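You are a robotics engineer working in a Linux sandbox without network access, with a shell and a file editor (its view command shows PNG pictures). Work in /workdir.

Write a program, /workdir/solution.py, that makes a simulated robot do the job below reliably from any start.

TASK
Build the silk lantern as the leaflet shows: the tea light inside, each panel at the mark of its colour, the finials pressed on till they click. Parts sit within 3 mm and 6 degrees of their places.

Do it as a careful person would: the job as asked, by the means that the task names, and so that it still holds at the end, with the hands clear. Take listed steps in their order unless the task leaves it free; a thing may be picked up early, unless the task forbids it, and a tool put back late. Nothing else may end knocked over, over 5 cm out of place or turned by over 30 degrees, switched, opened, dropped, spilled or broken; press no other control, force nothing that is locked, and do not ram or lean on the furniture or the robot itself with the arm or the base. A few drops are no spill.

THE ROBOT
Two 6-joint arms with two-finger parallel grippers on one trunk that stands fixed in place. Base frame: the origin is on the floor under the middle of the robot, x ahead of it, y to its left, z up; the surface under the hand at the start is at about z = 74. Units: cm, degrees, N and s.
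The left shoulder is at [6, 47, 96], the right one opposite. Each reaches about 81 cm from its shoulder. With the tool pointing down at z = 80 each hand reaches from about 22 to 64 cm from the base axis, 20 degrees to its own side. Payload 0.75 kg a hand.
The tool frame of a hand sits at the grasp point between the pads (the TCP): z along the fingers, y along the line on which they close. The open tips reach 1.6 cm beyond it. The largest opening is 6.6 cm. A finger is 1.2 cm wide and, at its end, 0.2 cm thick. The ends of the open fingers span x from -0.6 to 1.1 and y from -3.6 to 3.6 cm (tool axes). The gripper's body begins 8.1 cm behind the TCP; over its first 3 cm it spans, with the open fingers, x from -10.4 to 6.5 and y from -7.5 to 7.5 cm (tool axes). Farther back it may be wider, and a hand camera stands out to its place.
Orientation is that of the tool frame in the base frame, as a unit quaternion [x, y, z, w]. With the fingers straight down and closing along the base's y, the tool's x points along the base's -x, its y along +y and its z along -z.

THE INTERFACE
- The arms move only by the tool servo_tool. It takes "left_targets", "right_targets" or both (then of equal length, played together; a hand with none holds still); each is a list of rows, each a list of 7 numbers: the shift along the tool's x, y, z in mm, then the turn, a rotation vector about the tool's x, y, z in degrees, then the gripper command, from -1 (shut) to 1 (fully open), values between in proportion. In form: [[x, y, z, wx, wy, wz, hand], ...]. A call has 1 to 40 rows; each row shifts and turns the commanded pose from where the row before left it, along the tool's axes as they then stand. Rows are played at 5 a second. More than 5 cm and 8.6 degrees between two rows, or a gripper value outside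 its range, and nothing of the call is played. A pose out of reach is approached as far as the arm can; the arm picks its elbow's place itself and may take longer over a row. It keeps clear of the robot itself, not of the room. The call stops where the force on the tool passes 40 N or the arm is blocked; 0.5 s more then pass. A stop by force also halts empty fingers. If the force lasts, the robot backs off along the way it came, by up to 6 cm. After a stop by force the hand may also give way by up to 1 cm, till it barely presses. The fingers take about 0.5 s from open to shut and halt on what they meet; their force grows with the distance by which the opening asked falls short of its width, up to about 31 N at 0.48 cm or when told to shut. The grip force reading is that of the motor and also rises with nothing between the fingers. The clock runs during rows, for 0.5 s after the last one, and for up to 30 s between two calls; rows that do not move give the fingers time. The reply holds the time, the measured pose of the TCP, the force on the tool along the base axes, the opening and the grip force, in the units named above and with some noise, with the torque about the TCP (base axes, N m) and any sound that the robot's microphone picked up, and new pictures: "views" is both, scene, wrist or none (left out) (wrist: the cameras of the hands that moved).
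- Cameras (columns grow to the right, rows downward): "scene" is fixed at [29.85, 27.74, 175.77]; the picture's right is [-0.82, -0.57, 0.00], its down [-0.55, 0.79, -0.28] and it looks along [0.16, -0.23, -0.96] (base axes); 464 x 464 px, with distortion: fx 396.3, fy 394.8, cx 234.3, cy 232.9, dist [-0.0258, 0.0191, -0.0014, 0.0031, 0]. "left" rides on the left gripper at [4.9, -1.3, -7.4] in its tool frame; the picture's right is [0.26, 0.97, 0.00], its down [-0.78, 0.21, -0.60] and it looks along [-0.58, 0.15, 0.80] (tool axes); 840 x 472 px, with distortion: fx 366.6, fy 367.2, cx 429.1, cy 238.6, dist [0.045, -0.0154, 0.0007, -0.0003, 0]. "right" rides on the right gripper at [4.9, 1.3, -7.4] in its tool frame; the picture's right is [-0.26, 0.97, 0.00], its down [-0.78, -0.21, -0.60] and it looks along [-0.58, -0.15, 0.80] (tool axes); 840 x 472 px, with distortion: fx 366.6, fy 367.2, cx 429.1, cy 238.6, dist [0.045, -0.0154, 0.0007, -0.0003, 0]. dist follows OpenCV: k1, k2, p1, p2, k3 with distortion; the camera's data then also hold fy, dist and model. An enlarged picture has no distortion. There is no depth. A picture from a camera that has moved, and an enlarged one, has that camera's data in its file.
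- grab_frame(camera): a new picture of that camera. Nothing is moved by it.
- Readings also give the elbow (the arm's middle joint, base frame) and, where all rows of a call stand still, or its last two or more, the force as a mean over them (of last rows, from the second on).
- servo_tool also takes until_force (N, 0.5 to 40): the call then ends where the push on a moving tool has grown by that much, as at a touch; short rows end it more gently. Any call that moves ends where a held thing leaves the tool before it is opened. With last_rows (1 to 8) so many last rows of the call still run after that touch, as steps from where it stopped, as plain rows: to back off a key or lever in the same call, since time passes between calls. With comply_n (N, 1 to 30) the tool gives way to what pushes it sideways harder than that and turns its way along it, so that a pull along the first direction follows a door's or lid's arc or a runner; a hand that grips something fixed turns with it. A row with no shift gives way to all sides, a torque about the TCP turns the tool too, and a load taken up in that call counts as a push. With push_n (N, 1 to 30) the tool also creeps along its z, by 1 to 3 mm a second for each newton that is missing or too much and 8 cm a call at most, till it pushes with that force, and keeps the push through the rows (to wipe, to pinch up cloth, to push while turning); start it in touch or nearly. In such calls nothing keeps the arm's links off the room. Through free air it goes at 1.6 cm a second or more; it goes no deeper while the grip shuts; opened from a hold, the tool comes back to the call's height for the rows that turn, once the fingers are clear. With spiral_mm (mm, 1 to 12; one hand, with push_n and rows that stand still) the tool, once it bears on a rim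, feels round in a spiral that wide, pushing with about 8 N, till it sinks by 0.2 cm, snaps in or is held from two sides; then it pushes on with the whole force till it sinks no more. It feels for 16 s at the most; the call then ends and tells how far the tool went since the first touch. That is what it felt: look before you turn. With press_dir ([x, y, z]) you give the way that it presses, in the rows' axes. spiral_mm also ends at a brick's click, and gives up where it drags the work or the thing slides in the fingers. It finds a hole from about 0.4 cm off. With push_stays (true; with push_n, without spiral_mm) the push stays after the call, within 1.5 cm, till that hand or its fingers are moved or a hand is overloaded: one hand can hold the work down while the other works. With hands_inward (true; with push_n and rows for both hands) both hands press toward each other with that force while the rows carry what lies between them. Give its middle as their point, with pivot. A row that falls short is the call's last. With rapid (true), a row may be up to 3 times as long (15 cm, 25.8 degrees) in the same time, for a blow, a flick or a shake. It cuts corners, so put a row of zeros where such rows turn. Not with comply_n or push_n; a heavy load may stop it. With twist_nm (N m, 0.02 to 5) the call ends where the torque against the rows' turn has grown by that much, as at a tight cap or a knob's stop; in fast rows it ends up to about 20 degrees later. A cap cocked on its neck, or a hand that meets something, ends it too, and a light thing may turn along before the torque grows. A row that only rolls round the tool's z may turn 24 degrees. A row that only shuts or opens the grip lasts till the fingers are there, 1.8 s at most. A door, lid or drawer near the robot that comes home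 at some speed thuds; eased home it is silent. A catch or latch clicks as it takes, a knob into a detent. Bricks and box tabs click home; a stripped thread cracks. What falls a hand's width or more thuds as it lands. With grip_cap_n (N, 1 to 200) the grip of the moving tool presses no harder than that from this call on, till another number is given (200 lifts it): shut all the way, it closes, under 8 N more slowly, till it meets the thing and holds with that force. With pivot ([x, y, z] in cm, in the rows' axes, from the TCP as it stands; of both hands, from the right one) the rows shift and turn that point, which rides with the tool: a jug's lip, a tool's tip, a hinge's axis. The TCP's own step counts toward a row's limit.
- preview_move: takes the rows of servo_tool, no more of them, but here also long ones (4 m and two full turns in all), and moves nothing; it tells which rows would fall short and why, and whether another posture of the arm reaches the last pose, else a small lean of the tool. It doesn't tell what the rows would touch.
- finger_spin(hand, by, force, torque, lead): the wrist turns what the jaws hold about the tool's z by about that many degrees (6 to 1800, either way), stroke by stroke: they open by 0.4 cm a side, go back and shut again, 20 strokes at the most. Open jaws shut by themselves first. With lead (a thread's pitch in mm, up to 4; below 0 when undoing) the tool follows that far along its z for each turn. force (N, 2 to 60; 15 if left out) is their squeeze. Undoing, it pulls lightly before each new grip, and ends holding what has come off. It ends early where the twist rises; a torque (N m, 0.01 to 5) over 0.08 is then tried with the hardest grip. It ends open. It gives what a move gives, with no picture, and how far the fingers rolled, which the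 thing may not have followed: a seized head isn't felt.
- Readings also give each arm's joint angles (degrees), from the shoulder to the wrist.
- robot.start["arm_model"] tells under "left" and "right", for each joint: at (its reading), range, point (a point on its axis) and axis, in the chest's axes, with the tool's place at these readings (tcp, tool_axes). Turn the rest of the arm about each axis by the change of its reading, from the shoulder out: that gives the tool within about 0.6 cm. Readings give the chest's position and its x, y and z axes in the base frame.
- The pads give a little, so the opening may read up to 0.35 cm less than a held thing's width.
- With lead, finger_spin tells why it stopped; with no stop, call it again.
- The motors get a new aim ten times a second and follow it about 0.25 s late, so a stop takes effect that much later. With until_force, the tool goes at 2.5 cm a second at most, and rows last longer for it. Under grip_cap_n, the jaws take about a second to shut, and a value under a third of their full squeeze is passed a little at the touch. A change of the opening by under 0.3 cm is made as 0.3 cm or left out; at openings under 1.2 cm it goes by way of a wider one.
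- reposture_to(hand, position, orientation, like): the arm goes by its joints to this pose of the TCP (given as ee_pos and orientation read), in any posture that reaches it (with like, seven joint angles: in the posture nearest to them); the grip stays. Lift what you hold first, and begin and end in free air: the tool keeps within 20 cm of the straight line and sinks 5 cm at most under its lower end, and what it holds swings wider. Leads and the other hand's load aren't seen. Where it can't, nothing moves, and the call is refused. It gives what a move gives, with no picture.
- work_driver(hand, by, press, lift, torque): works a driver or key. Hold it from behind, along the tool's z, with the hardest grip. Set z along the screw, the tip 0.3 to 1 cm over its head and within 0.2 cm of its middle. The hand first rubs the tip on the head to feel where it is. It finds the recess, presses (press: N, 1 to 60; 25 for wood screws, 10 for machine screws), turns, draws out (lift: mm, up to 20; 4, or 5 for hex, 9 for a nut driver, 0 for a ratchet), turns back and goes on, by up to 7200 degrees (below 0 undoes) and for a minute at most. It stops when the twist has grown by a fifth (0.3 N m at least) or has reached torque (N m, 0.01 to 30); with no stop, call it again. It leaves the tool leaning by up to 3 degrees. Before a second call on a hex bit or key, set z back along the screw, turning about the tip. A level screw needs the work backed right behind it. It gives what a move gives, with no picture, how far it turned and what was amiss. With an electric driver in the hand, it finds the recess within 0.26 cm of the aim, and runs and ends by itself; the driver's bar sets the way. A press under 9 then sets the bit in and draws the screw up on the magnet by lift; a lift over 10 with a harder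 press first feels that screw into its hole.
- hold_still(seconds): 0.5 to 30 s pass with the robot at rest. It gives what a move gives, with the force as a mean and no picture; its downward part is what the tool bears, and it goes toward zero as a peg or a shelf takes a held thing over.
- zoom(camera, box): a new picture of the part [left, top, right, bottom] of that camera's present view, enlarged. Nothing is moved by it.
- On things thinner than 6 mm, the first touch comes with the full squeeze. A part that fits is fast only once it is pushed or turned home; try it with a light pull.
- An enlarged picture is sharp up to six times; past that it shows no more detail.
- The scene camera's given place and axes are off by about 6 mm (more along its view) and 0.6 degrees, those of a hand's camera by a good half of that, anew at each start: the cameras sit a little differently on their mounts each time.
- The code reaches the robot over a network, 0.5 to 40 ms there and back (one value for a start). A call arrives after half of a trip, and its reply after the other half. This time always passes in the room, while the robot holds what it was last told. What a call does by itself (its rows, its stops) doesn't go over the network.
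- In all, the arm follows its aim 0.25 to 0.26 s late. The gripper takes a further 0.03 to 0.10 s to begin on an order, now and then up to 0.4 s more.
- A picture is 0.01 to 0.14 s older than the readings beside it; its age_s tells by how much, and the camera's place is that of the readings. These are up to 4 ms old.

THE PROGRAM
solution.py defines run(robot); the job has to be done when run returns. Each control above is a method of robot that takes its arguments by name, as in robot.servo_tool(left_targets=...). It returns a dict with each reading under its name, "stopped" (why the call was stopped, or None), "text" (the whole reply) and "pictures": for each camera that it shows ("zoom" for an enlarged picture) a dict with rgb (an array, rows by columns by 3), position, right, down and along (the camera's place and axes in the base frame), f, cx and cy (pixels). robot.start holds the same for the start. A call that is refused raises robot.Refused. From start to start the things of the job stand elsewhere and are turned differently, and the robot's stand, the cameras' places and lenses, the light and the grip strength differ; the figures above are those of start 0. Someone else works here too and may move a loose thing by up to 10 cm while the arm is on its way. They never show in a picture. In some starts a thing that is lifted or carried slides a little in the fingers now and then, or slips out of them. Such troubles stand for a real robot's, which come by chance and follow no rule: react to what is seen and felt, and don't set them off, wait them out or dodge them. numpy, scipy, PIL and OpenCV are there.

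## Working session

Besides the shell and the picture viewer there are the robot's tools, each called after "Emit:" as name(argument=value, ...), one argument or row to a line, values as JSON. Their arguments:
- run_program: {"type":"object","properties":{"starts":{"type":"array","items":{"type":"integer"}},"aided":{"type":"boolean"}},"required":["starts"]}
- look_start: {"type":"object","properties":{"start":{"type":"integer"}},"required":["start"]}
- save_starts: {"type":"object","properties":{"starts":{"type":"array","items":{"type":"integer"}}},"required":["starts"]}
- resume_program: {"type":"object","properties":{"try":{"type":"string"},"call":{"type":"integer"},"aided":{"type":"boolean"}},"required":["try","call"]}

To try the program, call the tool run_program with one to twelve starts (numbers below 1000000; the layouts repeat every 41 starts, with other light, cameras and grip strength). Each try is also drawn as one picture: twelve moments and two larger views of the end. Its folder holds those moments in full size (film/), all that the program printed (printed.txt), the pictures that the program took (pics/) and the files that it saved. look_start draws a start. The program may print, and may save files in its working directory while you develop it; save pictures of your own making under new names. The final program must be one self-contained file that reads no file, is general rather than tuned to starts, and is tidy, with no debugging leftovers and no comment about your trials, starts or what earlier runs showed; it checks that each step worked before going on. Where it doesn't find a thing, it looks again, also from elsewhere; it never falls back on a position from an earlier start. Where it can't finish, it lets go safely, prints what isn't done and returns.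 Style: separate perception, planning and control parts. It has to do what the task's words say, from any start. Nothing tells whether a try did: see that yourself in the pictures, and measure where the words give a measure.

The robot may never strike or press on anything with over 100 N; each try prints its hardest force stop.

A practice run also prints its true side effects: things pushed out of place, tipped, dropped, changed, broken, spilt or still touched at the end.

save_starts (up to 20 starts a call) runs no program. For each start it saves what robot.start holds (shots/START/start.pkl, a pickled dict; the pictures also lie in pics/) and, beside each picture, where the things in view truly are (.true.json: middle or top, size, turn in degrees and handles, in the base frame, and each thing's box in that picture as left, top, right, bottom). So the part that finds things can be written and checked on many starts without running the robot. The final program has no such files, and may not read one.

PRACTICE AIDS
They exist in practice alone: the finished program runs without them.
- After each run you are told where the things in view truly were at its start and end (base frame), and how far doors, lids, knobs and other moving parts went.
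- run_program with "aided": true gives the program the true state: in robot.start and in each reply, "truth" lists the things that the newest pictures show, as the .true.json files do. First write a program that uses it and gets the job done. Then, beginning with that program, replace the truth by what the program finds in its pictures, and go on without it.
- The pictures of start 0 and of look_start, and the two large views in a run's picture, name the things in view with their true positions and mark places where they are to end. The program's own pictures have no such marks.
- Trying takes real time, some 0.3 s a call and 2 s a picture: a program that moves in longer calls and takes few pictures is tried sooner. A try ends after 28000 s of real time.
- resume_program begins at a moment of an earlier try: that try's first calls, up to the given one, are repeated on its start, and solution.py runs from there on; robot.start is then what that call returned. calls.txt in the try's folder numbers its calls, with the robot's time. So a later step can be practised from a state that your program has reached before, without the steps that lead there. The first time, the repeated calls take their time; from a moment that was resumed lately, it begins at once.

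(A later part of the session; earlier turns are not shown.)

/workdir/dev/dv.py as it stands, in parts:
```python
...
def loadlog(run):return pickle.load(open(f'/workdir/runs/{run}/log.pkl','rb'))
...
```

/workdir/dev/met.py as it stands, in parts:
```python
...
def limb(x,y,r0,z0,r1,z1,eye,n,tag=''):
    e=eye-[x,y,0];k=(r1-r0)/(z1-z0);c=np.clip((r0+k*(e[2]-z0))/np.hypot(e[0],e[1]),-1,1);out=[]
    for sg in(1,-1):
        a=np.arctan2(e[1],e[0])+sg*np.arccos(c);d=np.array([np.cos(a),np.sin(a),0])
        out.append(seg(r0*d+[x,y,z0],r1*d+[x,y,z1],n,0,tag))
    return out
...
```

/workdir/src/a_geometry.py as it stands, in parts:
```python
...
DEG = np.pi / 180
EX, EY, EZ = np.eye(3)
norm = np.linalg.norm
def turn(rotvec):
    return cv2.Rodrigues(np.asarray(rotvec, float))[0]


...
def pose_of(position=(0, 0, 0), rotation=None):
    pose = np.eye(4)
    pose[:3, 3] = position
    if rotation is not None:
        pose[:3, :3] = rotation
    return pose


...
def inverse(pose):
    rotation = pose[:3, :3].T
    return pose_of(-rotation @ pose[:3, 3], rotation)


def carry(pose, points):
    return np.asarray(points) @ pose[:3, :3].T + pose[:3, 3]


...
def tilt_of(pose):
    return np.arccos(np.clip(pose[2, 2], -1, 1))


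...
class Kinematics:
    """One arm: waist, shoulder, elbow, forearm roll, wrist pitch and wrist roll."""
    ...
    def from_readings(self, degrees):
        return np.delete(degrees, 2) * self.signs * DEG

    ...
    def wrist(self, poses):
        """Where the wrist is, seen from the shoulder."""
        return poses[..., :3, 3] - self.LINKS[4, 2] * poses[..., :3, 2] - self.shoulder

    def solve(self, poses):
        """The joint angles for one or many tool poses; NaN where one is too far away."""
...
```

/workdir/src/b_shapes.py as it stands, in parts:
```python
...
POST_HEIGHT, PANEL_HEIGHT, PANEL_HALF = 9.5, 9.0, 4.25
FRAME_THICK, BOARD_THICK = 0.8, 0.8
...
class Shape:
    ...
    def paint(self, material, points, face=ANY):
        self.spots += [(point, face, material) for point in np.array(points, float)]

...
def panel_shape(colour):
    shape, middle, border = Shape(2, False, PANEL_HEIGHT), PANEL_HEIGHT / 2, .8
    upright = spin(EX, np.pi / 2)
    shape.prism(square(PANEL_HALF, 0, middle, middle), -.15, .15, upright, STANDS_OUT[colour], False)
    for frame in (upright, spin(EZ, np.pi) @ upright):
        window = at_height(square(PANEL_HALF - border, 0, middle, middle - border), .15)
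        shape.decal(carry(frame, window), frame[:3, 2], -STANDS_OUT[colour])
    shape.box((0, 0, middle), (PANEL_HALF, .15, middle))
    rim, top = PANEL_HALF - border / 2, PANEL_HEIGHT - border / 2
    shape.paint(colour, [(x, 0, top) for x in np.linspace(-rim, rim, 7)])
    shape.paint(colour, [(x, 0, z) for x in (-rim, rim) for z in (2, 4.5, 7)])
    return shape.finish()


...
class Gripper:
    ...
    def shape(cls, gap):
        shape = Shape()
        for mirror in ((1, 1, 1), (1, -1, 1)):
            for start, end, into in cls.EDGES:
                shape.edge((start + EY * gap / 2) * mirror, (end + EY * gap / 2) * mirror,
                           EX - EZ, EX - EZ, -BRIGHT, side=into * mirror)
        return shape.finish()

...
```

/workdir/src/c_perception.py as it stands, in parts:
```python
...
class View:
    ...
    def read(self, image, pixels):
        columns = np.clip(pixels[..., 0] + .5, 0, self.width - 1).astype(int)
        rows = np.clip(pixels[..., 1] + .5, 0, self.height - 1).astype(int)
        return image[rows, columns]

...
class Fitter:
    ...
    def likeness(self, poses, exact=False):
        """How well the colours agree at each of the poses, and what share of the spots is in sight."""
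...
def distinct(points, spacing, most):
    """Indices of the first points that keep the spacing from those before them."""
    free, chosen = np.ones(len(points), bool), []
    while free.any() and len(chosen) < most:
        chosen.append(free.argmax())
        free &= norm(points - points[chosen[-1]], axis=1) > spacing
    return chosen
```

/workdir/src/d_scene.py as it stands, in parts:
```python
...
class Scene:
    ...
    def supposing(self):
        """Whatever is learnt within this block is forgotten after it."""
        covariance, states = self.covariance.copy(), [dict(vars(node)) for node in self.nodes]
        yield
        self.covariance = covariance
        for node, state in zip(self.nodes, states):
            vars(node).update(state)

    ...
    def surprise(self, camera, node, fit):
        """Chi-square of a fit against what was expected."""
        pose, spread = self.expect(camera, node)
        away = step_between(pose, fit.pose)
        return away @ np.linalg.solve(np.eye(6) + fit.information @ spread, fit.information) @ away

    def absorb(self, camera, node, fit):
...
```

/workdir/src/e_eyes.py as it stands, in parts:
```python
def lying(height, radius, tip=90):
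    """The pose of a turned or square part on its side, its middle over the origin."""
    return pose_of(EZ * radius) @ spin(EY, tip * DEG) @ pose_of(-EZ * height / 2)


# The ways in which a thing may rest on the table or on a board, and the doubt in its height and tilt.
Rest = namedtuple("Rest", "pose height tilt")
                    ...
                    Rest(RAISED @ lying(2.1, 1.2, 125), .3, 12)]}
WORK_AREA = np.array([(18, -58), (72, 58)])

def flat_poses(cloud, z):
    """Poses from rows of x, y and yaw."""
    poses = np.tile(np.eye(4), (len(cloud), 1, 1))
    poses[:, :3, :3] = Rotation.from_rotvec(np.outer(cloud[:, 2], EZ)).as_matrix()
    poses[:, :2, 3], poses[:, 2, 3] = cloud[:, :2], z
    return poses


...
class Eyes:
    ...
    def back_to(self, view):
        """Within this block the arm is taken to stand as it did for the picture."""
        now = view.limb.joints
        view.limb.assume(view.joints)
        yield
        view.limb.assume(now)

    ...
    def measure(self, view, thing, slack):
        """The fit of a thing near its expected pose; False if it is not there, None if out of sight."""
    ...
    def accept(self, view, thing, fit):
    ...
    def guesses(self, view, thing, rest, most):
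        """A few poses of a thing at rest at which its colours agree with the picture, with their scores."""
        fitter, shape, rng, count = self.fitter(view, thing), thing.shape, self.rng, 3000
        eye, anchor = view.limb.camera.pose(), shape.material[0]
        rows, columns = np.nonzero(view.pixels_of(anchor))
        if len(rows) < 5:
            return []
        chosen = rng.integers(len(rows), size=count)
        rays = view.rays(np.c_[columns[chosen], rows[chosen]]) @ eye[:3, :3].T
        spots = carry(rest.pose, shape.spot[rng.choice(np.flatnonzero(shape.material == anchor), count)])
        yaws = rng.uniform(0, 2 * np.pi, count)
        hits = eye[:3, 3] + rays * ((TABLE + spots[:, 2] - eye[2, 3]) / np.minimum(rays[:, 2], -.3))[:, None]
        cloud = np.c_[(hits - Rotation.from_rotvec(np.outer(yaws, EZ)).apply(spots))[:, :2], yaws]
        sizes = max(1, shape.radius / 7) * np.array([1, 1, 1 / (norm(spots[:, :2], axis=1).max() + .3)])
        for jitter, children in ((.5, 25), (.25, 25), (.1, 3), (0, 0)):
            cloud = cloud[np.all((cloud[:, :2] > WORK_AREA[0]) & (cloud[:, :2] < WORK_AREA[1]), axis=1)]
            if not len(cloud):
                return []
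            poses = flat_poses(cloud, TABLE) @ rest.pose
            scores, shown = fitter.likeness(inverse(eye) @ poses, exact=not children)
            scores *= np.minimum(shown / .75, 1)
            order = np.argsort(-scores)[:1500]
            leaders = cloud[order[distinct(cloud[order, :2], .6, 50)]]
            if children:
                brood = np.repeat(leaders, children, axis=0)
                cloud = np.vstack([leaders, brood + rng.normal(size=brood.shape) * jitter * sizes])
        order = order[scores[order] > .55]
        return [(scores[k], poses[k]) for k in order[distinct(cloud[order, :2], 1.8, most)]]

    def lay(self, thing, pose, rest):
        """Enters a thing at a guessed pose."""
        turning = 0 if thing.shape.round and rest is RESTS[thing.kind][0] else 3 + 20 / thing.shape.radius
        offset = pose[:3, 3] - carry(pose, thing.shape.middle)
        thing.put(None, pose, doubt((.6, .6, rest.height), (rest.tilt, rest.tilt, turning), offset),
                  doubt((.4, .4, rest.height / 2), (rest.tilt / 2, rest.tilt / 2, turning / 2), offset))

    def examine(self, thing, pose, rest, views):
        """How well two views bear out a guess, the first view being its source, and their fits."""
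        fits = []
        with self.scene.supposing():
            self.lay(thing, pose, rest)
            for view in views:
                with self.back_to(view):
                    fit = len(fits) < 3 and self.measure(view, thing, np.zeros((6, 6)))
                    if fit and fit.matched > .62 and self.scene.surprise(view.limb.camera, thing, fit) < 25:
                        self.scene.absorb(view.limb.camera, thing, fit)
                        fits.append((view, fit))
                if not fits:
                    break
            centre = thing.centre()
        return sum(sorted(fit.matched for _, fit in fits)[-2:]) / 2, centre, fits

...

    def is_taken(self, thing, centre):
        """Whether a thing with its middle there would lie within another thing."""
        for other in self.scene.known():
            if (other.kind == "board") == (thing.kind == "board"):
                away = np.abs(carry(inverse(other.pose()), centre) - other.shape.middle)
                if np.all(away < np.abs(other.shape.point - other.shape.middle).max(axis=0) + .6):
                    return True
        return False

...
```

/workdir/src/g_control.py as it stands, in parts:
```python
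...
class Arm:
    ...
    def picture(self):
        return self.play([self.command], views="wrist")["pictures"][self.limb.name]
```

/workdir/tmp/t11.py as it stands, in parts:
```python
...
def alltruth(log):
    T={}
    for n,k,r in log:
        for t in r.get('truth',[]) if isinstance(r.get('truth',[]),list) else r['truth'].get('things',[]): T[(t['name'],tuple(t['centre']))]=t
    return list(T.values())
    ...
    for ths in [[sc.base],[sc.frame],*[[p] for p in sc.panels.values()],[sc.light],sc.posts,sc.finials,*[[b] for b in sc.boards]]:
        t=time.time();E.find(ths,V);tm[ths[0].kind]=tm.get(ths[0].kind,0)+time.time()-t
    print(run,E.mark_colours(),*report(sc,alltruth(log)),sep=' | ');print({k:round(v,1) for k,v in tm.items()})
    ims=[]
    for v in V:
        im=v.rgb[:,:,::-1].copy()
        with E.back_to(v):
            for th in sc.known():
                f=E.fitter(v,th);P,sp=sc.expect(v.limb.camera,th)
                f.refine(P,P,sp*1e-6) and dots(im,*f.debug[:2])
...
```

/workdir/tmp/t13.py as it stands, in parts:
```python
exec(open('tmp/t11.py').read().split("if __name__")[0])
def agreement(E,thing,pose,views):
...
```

```bash
cd /workdir; python - <<'EOF'
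import re
p='src/b_shapes.py';s=open(p).read()
s=s.replace('''    shape.paint(colour, [(x, 0, z) for x in (-rim, rim) for z in (2, 4.5, 7)])
''','''    shape.paint(colour, [(x, 0, z) for x in (-rim, rim) for z in (3, 5, 7)])
    shape.paint("not " + colour, [(x, y, PANEL_HEIGHT + .5) for x in (-2, 2) for y in (-1, 1)])
''')
open(p,'w').write(s)
p='src/e_eyes.py';s=open(p).read()
a=s.index('    def examine(');b=s.index('    def is_taken(')
s=s[:a]+'''    def agreement(self, thing, pose, views):
        """How far the colours in all pictures bear out a guess; negative if they tell against it."""
        centre, radius = pose_of(carry(pose, thing.shape.middle)), thing.shape.radius
        cloud = self.rng.normal(size=(80, 3)) * (.35, .35, .3 / radius) * max(1, radius / 6)
        poses, total, weight = centre @ flat_poses(cloud, 0) @ inverse(centre) @ pose, 0, 1
        for view in views:
            with self.back_to(view):
                fitter, seen = self.fitter(view, thing), inverse(view.limb.camera.pose()) @ poses
            scores, shown = fitter.likeness(seen)
            (score,), (shown,) = fitter.likeness(seen[[np.argmax(scores * np.minimum(shown, .75))]], exact=True)
            total, weight = total + shown ** 2 * (score - .45), weight + shown ** 2
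        return total / weight

    def examine(self, thing, pose, rest, views):
        """How well the outline at a guess matches in two views, where it ends up, and the fits."""
        fits, misses = [], 0
        with self.scene.supposing():
            self.lay(thing, pose, rest)
            for view in views:
                with self.back_to(view):
                    fit = self.measure(view, thing, np.zeros((6, 6)))
                    if fit and fit.matched > .55 and self.scene.surprise(view.limb.camera, thing, fit) < 25:
                        self.scene.absorb(view.limb.camera, thing, fit)
                        fits.append((view, fit))
                    elif fit is not None:
                        misses += 1
                if len(fits) > 2 or misses > 2 * len(fits):
                    break
            pose = thing.pose()
        return sum(sorted(fit.matched for _, fit in fits)[-2:]) / 2, pose, fits

    def find(self, things, views):
        """Looks all over some pictures for things of one shape whose poses are unknown.

        The places of promising guesses that could not be confirmed are returned.
        """
        thing, guesses, trials = things[0], [], []
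        for rest, view in itertools.product(RESTS[thing.kind], views):
            with self.back_to(view):
                poses = self.guesses(view, thing, rest, len(things) + 1)
            guesses += [(self.agreement(thing, pose, views) + rest.odds, pose, rest, view) for pose in poses
                        if not self.is_taken(thing, pose)]
        for agreement, guess, rest, view in sorted(guesses, key=lambda entry: -entry[0]):
            centre = carry(guess, thing.shape.middle)
            nearby = [trial.score for trial in trials if trial.rest is rest
                      and norm(centre - carry(trial.pose, thing.shape.middle)) < 1.5]
            if agreement > .05 and len(trials) < 3 + 5 * len(things) and len(nearby) < 3 and max(nearby, default=0) < .9:
                matched, pose, fits = self.examine(thing, guess, rest, sorted(views, key=lambda other: other is not view))
                trials.append(Trial(matched + agreement / 2, pose, rest, fits))
        trials.sort(key=lambda trial: -trial.score)
        self.trials = thing, trials
        for trial in trials:
            thing = next((each for each in things if not each.known), None)
            if thing and trial.score > CONFIRMED.get(thing.kind, .8) and not self.is_taken(thing, trial.pose):
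                self.lay(thing, trial.pose, trial.rest)
                if thing is self.scene.base:
                    self.marks[:] = 0
                for view, fit in trial.fits:
                    with self.back_to(view):
                        self.accept(view, thing, fit)
        missing = [each for each in things if not each.known]
        return [carry(trial.pose, missing[0].shape.middle) for trial in trials
                if missing and not self.is_taken(missing[0], trial.pose)][:len(missing) + 1]

'''+s[b:]
s=s.replace('''    def is_taken(self, thing, centre):
        """Whether a thing with its middle there would lie within another thing."""
''','''    def is_taken(self, thing, pose):
        """Whether the middle of a thing at that pose would lie within another thing."""
        centre = carry(pose, thing.shape.middle)
''')
s=s.replace('''return [(scores[k], poses[k]) for k in order[distinct(cloud[order, :2], 1.8, most)]]''','''return poses[order[distinct(cloud[order, :2], 1.8, most)]]''')
s=s.replace("at which its colours agree with the picture, with their scores.","at which its colours agree with the picture.")
a=s.index('# The ways in which');b=s.index('WORK_AREA = ')
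s=s[:a]+'''# The ways in which a thing may rest on the table or on a board: the pose, the doubt in its height
# and in its tilt, and a handicap for the unusual ones.
Rest = namedtuple("Rest", "pose height tilt odds", defaults=(0,))
FLAT = Rest(np.eye(4), .02, .1)
RAISED = pose_of(EZ * BOARD_THICK / 2)
RESTS = {"base": [FLAT], "board": [FLAT],
         "light": [Rest(RAISED, .5, 14), Rest(RAISED @ lying(1.9, 1.9), .5, 10, -.06)],
         "post": [Rest(RAISED, .4, .1), Rest(RAISED @ lying(POST_HEIGHT, 1.1), .5, 5, -.04)],
         "panel": [Rest(pose_of(EZ * BOARD_THICK), .05, 2)],
         "frame": [Rest(pose_of(EZ * 2), .2, 1), Rest(RAISED, .5, 4, -.04)],
         "finial": [Rest(RAISED, .4, .1), Rest(RAISED @ lying(2.1, .9), .4, 4, -.03),
                    Rest(RAISED @ lying(2.1, 1.2, 125), .3, 12, -.06)]}
Trial = namedtuple("Trial", "score pose rest fits")
CONFIRMED = {"panel": .68, "board": .9}
'''+s[b:]
open(p,'w').write(s)
p='tmp/t11.py';s=open(p).read()
s=s.replace("+time.time()-t\n    print(run","""+time.time()-t
        if os.environ.get('V'):
            th,tr=E.trials;c=[t for t in alltruth(log) if th.name.split()[0] in t['name'].split() and th.name.split()[-1]==t['name'].split()[-1]];o=[]
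            for x in tr:
                e,t=min(((norm(np.array(t['centre'][:2])-carry(x.pose,th.shape.middle)[:2]),t) for t in c),key=lambda a:a[0]) if c else (9,0)
                o.append('%.2f%s'%(x.score,('*' if abs(t['tilt']-tilt_of(x.pose)/DEG)<12 else '~') if e<1. else ''))
            print('   ',th.name,*o)
    print(run""")
open(p,'w').write(s)
EOF
(V=1 python tmp/t11.py 012_start0 012_start6 > tmp/o1.txt &  V=1 python tmp/t11.py 012_start24 012_start37 > tmp/o2.txt; wait); cat tmp/o1.txt tmp/o2.txt
```

```text
    base 1.00* 0.99* 0.96 0.93 0.10 0.10 0.10 0.10
    top frame 0.99* 0.98* 0.97* 0.97* 0.97* 0.97* 0.95* 0.94*
    yellow panel 0.78* 0.78* 0.75* 0.09 0.06
    red panel 0.76* 0.71* 0.04 0.03 0.03
    black panel 0.81* 0.06 0.05 0.05 0.05 0.05 0.04 0.04
    blue panel 0.78* 0.77* 0.46* 0.03
    tea light 1.11* 0.82~ 0.78~ 0.57~ 0.09 0.09 0.08
    post 0.96* 0.95* 0.93* 0.93* 0.93* 0.92* 0.88* 0.71* 0.09 0.09 0.09 0.08 0.07 0.06 0.06 0.05 0.05~ 0.05 0.04 0.04 0.04 0.04 0.04
    finial 0.95* 0.94* 0.92~ 0.80~ 0.67* 0.67* 0.66* 0.64~ 0.63~ 0.62~ 0.59~ 0.55~ 0.53~ 0.52~ 0.48~ 0.44~ 0.17~ 0.17~ 0.16* 0.16* 0.15~ 0.14~ 0.11~
    post board 1.09* 0.82 0.79 0.74 0.41 0.10 0.09 0.08
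    panel board 1.10* 1.07* 0.80 0.07 0.05
012_start0 | ['yellow', 'red', 'blue', 'black'] | base 0.30 | post b 0.44 | panel  0.26 | tea li 0.24 t17/18 | post 0.43 | post 0.47 | post 0.44 | post 0.50 | yellow 0.29 | red pa 0.26 | black  0.37 | blue p 0.34 | top fr 0.36 | finial 0.43 | finial 0.56 | finial 0.58 t135/0 | finial:-
{'views': 0.5, 'base': 6.5, 'frame': 6.4, 'panel': 9.4, 'light': 2.9, 'post': 10.3, 'finial': 7.4, 'board': 7.8}
    base 0.98 0.93 0.93* 0.10 0.10 0.09 0.09 0.08
    top frame 0.97* 0.96* 0.96 0.96 0.93 0.91 0.91 0.91
    yellow panel 0.81* 0.80* 0.79* 0.76* 0.07 0.04
    red panel 0.81* 0.81* 0.80* 0.03
    black panel 0.90* 0.88* 0.85* 0.05 0.04 0.03 0.03 0.03
    blue panel 0.84* 0.83* 0.82* 0.04 0.04
    tea light 1.12* 0.77~ 0.50~ 0.47~ 0.09 0.09 0.06 0.03
    post 1.05* 1.02* 1.01* 0.97* 0.93* 0.93* 0.92* 0.92* 0.37 0.35 0.35 0.33 0.09 0.09 0.08 0.06 0.06 0.05 0.05 0.05 0.05 0.04 0.04~
    finial 1.12* 1.03~ 0.99~ 0.98~ 0.98~ 0.90~ 0.68* 0.68* 0.65~ 0.63* 0.62* 0.62* 0.62* 0.61* 0.50~ 0.19~ 0.16~ 0.16~ 0.16 0.15~ 0.15 0.15 0.15~
    post board 1.15* 0.91 0.39 0.37 0.11 0.11 0.10 0.09
    panel board 1.12* 1.09* 1.08* 1.08* 0.83
012_start6 | ['yellow', 'red', 'blue', 'black'] | base 0.60 | post b 0.44 | panel  0.76 | tea li 0.49 t24/24 | post 0.39 | post 0.53 | post 0.46 | post 0.34 | yellow 0.80 | red pa 0.80 | black  0.80 | blue p 0.85 | top fr 0.38 | finial 0.50 | finial 0.63 t174/0 | finial 0.62 t156/0 | finial:-
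{'views': 0.6, 'base': 7.3, 'frame': 10.6, 'panel': 10.4, 'light': 3.6, 'post': 13.2, 'finial': 8.4, 'board': 8.1}
    base 0.93* 0.92 0.86 0.54 0.11 0.11 0.10 0.10
    top frame 0.94* 0.94* 0.93* 0.91* 0.91* 0.90* 0.86* 0.81*
    yellow panel 0.71* 0.07 0.07 0.06 0.05 0.04
    red panel 0.73* 0.72* 0.70* 0.06 0.04
    black panel 0.78* 0.73* 0.05 0.05 0.04 0.04 0.04 0.04
    blue panel 0.06 0.04 0.03
    tea light 1.01* 0.76 0.74~ 0.41 0.08 0.07 0.04
    post 0.96* 0.93 0.93* 0.92* 0.91* 0.88 0.87* 0.76* 0.51* 0.38 0.34 0.09 0.09 0.07 0.07 0.06 0.06 0.06 0.05 0.05 0.05 0.05 0.05
    finial 1.12* 1.03~ 1.02* 0.91* 0.88~ 0.88* 0.87~ 0.84~ 0.83~ 0.81~ 0.65~ 0.61* 0.49~ 0.49~ 0.48~ 0.19~ 0.19~ 0.19~ 0.17~ 0.17~ 0.16* 0.16* 0.16*
    post board 1.10* 1.01 0.81 0.80 0.78 0.69 0.09 0.07
    panel board 0.98* 0.79 0.75 0.08 0.07 0.06
012_start24 | ['blue', 'black', 'yellow', 'red'] | base 0.43 | post b 0.32 | panel  0.58 | tea li 0.84 t22/25 | post 0.48 | post 10.99 t90/0 | post 0.50 | post 0.39 | yellow 0.51 | red pa 0.55 | black  0.48 | blue_panel:- | top fr 0.30 | finial 0.27 t90/90 | finial 0.27 t177/0 | finial 0.48 t107/90 | finial 0.47 t88/0
{'views': 0.6, 'base': 8.3, 'frame': 9.9, 'panel': 8.2, 'light': 3.2, 'post': 14.6, 'finial': 7.1, 'board': 8.3}
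    base 0.98* 0.97* 0.11 0.10 0.10 0.10 0.10 0.10
    top frame 1.00* 0.97* 0.97* 0.97* 0.95* 0.95* 0.79* 0.13
    yellow panel 0.83* 0.82* 0.82* 0.71*
    red panel 0.78* 0.75* 0.47 0.04 0.04
    black panel 0.80* 0.73* 0.05 0.05 0.04 0.04 0.03 0.03
    blue panel 0.84* 0.07 0.07 0.05
    tea light 1.08* 0.40~ 0.09 0.08 0.08 0.08 0.07 0.06
    post 0.94* 0.94* 0.92* 0.89* 0.89* 0.87* 0.49* 0.08 0.08 0.08 0.07 0.07 0.07 0.07 0.06~ 0.06 0.05~ 0.05 0.05 0.05 0.05 0.05 0.04
    finial 1.07* 1.00~ 0.60* 0.59* 0.58~ 0.56~ 0.56~ 0.53~ 0.52~ 0.15~ 0.15~ 0.13~ 0.12*
    post board 1.11* 0.83 0.83 0.81 0.43 0.43 0.09 0.08
    panel board 1.09* 1.07* 0.85 0.45 0.04 0.03
012_start37 | ['black', 'yellow', 'red', 'blue'] | base 0.24 | post b 0.25 | panel  0.23 | tea li 0.14 | post 0.25 | post 0.31 | post 0.30 | post:- | yellow 0.22 | red pa 0.22 | black  0.32 | blue p 0.32 | top fr 0.21 | finial 0.33 | finial:- | finial:- | finial:-
{'views': 0.6, 'base': 5.4, 'frame': 6.4, 'panel': 10.0, 'light': 2.8, 'post': 10.7, 'finial': 4.2, 'board': 8.5}
```

```bash
cd /workdir; python - <<'EOF'
exec(open('dev/dv.py').read())
log=loadlog('012_start0')
for n,k,r in log[:5]:
    print(n,[x for x in k],list(r.keys()));print(r['text'][:900] if n!='start' else '')
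print(log[4][2]['truth'][:2])
# leads seen in long moves
for run in ['012_start0','012_start6','012_start24','012_start37']:
    log=loadlog(run);st=log[0][2];K={h:Kinematics(h) for h in('left','right')};C={}
    prev={h:K[h].from_readings(st[h+'_joint angles']) for h in K}
    for n,k,r in log[1:]:
        if n=='reposture_to':h=k['hand'];C[h]=pose_of(k['position'],Rotation.from_quat(k['orientation']).as_matrix());q=K[h].from_readings(r[h+'_joint angles']);print(run,h,'sync',((K[h].solve(C[h])-q)/DEG).round(2));prev[h]=q;continue
        h='left' if 'left_targets' in k else 'right';rows=np.array(k[h+'_targets']);c0=K[h].solve(C[h]);cs=[]
        for row in rows:C[h]=C[h]@pose_of(row[:3]/10,turn(row[3:6]*DEG));cs.append(K[h].solve(C[h]))
        if len(rows)<3:continue
        q=K[h].from_readings(r[h+'_joint angles']);last=cs[-1]-cs[-4] if len(cs)>3 else cs[-1]-c0
        if run in('012_start0','012_start24'):print(h[0],'reach %.0f'%norm(K[h].wrist(C[h])[:2]),(q[1:3]/DEG).round(),''.join('+' if d>0 else '-' for d in last),((cs[-1]-q)/DEG).round(2));prev[h]=q
EOF
```

```text
start [] ['stopped', 'text', 't', 'left_ee_pos', 'left_orientation', 'left_wrist_force', 'left_torque', 'left_finger_gap', 'left_grasp_force', 'left_joint angles', 'left_elbow', 'right_ee_pos', 'right_orientation', 'right_wrist_force', 'right_torque', 'right_finger_gap', 'right_grasp_force', 'right_joint angles', 'right_elbow', 'chest position', 'chest axes', 'truth', 'arm_model', 'pictures']

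reposture_to ['hand', 'position', 'orientation', 'like'] ['stopped', 'text', 't', 'left_ee_pos', 'left_orientation', 'left_wrist_force', 'left_torque', 'left_finger_gap', 'left_grasp_force', 'left_joint angles', 'left_elbow', 'right_ee_pos', 'right_orientation', 'right_wrist_force', 'right_torque', 'right_finger_gap', 'right_grasp_force', 'right_joint angles', 'right_elbow', 'chest position', 'chest axes', 'truth', 'real', 'pictures']
t: 1.9
left_ee_pos: [27.88, 8.15, 107.09]
left_orientation: [0.001, 1.0, 0.007, -0.003]
left_wrist_force: [0.6, -0.5, 1.5]
left_torque: [0.0, -0.03, -0.02]
left_finger_gap: 6.6
left_grasp_force: 0.0
left_joint angles: [60.6, 18.6, 0.0, 62.7, 0.0, 99.6, 60.5]
left_elbow: [13.49, 33.7, 122.51]
right_ee_pos: [33.23, -12.17, 98.78]
right_orientation: [0.0, 1.0, -0.003, -0.004]
right_wrist_force: [-0.9, -0.8, -1.2]
right_torque: [0.1, -0.12, 0.01]
right_finger_gap: 6.6
right_grasp_force: 0.0
right_joint angles: [51.9, 17.5, 0.0, 80.3, 0.1, 82.8, 51.9]
right_elbow: [15.11, -35.4, 122.81]
chest position: [0.01, -0.01, 96.01]
chest axes: [[1.0, 0.0, 0.0], [0.0, 1.0, 0.0], [0.0, 0.0, 1.0]]
reposture_to ['hand', 'position', 'orientation', 'like'] ['stopped', 'text', 't', 'left_ee_pos', 'left_orientation', 'left_wrist_force', 'left_torque', 'left_finger_gap', 'left_grasp_force', 'left_joint angles', 'left_elbow', 'right_ee_pos', 'right_orientation', 'right_wrist_force', 'right_torque', 'right_finger_gap', 'right_grasp_force', 'right_joint angles', 'right_elbow', 'chest position', 'chest axes', 'truth', 'real', 'pictures']
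t: 2.6
left_ee_pos: [27.87, 8.16, 107.07]
left_orientation: [0.001, 1.0, 0.007, -0.004]
left_wrist_force: [0.2, -0.4, 2.0]
left_torque: [0.03, 0.05, 0.01]
left_finger_gap: 6.6
left_grasp_force: 0.1
left_joint angles: [60.6, 18.7, 0.0, 62.7, 0.0, 99.6, 60.5]
left_elbow: [13.49, 33.7, 122.51]
right_ee_pos: [33.23, -12.15, 98.67]
right_orientation: [0.0, 1.0, -0.005, -0.004]
right_wrist_force: [-0.7, -0.6, 1.7]
right_torque: [0.03, 0.01, 0.02]
right_finger_gap: 6.6
right_grasp_force: 0.1
right_joint angles: [51.9, 17.7, 0.0, 80.3, 0.1, 82.8, 51.9]
right_elbow: [15.11, -35.4, 122.81]
chest position: [0.01, -0.01, 96.01]
chest axes: [[1.0, 0.0, 0.0], [0.0, 1.0, 0.0], [0.0, 0.0, 1.0]]
servo_tool ['right_targets'] ['stopped', 'text', 't', 'left_ee_pos', 'left_orientation', 'left_wrist_force', 'left_torque', 'left_finger_gap', 'left_grasp_force', 'left_joint angles', 'left_elbow', 'right_ee_pos', 'right_orientation', 'right_wrist_force', 'right_torque', 'right_finger_gap', 'right_grasp_force', 'right_joint angles', 'right_elbow', "right joints allow a turn about the tool's z of", 'chest position', 'chest axes', 'truth', 'real', 'pictures']
t: 6.5
left_ee_pos: [27.85, 8.18, 106.96]
left_orientation: [0.001, 1.0, 0.008, -0.004]
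left_wrist_force: [-0.7, 1.2, 1.1]
left_torque: [0.01, 0.0, 0.01]
left_finger_gap: 6.6
left_grasp_force: 0.0
left_joint angles: [60.6, 18.7, 0.0, 62.8, 0.0, 99.6, 60.5]
left_elbow: [13.49, 33.7, 122.51]
right_ee_pos: [30.07, -43.86, 101.64]
right_orientation: [0.0, 1.0, 0.0, -0.006]
right_wrist_force: [6.2, 0.9, 1.2]
right_torque: [0.05, -0.13, 0.01]
right_finger_gap: 6.6
right_grasp_force: 0.0
right_joint angles: [7.4, -20.9, 0.0, 119.6, 0.1, 82.0, 7.3]
right_elbow: [0.9, -47.7, 126.2]
right joints allow a turn about the tool's z of: [160.0, -180.0]
chest position: [0.01, -0.01, 96.01]
chest axes: [[1.0, 0.0, 0.0], [0.0, 1.0, 0.0], [0.0, 0.0, 1.0]]
servo_tool ['left_targets'] ['stopped', 'text', 't', 'left_ee_pos', 'left_orientation', 'left_wrist_force', 'left_torque', 'left_finger_gap', 'left_grasp_force', 'left_joint angles', 'left_elbow', 'right_ee_pos', 'right_orientation', 'right_wrist_force', 'right_torque', 'right_finger_gap', 'right_grasp_force', 'right_joint angles', 'right_elbow', "left joints allow a turn about the tool's z of", 'chest position', 'chest axes', 'truth', 'real', 'pictures']
t: 11.6
left_ee_pos: [41.69, 4.22, 93.02]
left_orientation: [0.753, -0.632, 0.177, 0.032]
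left_wrist_force: [0.4, -1.6, 3.0]
left_torque: [0.17, 0.18, 0.0]
left_finger_gap: 6.6
left_grasp_force: 0.1
left_joint angles: [50.1, 28.8, 0.0, 76.2, 0.1, 54.2, 150.1]
left_elbow: [18.61, 31.89, 119.39]
right_ee_pos: [30.01, -43.9, 101.61]
right_orientation: [0.0, 1.0, 0.0, -0.007]
right_wrist_force: [3.7, 1.5, 0.5]
right_torque: [0.01, -0.1, 0.0]
right_finger_gap: 6.6
right_grasp_force: 0.1
right_joint angles: [7.3, -21.0, 0.0, 119.7, 0.1, 82.1, 7.3]
right_elbow: [0.89, -47.71, 126.1]
left joints allow a turn about the tool's z of: [320.0, -20.0]
chest position: [0.01, -0.01, 96.01]
chest axes: [[1.0, 0.0, 0.0], [0.0, 1.0, 0.0], [0.0, 0.0, 1.0]]
[{'name': 'lantern base', 'centre': [47.6, -0.8, 80.3], 'size': [14.8, 14.8, 12.6], 'yaw': -178.0, 'tilt': 0, 'foot_top_z': [74.0, 86.6]}, {'name': 'grooved post', 'centre': [50.7, -18.0, 79.5], 'size': [2.2, 2.2, 9.5], 'yaw': -92.0, 'tilt': 0, 'foot_top_z': [74.8, 84.3]}]
012_start0 left sync [ 0.03 -0.24 -0.04 -0.06  0.14  0.01]
012_start0 right sync [ 0.02 -0.28  0.04  0.03  0.05  0.  ]
r reach 24 [-21. 120.] --+--- [-0.44 -1.57  0.46 -0.15 -0.13 -0.27]
l reach 49 [29. 76.] +++--- [ 0.27 -0.4   0.09  0.05 -0.26 -0.  ]
l reach 36 [  7. 108.] +-++-+ [ 0.45 -2.11  0.3  -0.12 -0.3   0.23]
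l reach 54 [44. 35.] ++--++ [ 0.06 -0.38 -0.94 -0.17  0.41  0.03]
l reach 47 [26. 66.] +-+--- [ 0.41 -2.62 -0.03 -0.2  -0.13  0.13]
l reach 54 [42. 51.] -+---+ [-0.39 -0.44 -0.7   0.1  -0.31 -0.25]
l reach 24 [-22. 119.] +-++++ [ 0.11 -1.11  0.44 -0.02 -0.25  0.08]
r reach 49 [26. 66.] ++---+ [ 0.2  -0.11 -1.17  0.15  0.03  0.14]
r reach 54 [44. 36.] ++-+++ [ 0.23  0.2  -2.   -0.09  0.92 -0.01]
r reach 36 [  3. 100.] --+--- [-0.17 -2.42 -0.19  0.01  0.03 -0.03]
r reach 43 [14. 85.] ++--++ [-0.19 -0.14 -0.99  0.2   0.5  -0.42]
r reach 49 [28. 75.] -+-+-- [-0.14 -0.48 -0.47  0.04 -0.29  0.33]
r reach 23 [-22. 119.] --+++- [-0.16 -1.44  0.25  0.04  0.01 -0.41]
012_start6 left sync [-0.03 -0.18  0.03 -0.01  0.03 -0.05]
012_start6 right sync [-0.01 -0.26 -0.   -0.05 -0.01 -0.  ]
012_start24 left sync [-0.01 -0.12 -0.01 -0.01  0.    0.  ]
012_start24 right sync [-0.01 -0.21  0.02  0.01  0.07 -0.  ]
r reach 24 [-21. 120.] +-+-++ [ 0.3  -1.37  0.16  0.15  0.07  0.23]
l reach 49 [27. 66.] -+---- [-0.17 -0.43 -0.55  0.15 -0.25 -0.1 ]
l reach 42 [14. 85.] +-++-+ [ 0.17 -2.6   0.29  0.01 -0.24 -0.18]
l reach 54 [44. 35.] -+--+- [-0.03 -0.2  -1.27  0.25  0.72 -0.02]
l reach 30 [ -4. 121.] --++-+ [ 0.17 -1.86  0.14 -0.09 -0.27  0.02]
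l reach 54 [42. 52.] -+--+- [-0.02 -0.07 -1.59  0.01  0.9   0.12]
l reach 24 [-22. 120.] +-+-++ [ 0.21 -1.15 -0.13 -0.09  0.28  0.31]
r reach 49 [27. 66.] ++-+-+ [ 0.23 -0.4  -0.95  0.01  0.13  0.26]
r reach 54 [44. 35.] ++--++ [ 0.31 -0.45 -1.18 -0.17  0.3   0.11]
r reach 36 [ 2. 99.] --+--- [-0.03 -2.02  0.28  0.01 -0.41  0.32]
r reach 43 [14. 85.] -+-+++ [-0.08 -0.13 -1.15  0.01  0.26  0.05]
r reach 43 [14. 84.] +---+- [ 0.17 -0.11 -0.94 -0.13  0.21 -0.01]
r reach 24 [-22. 120.] --+-+- [ 0.12 -1.16  0.1  -0.03  0.4   0.21]
012_start37 left sync [-0.01 -0.22  0.04 -0.    0.04 -0.  ]
012_start37 right sync [ 0.02 -0.2  -0.02 -0.05  0.03  0.  ]
```

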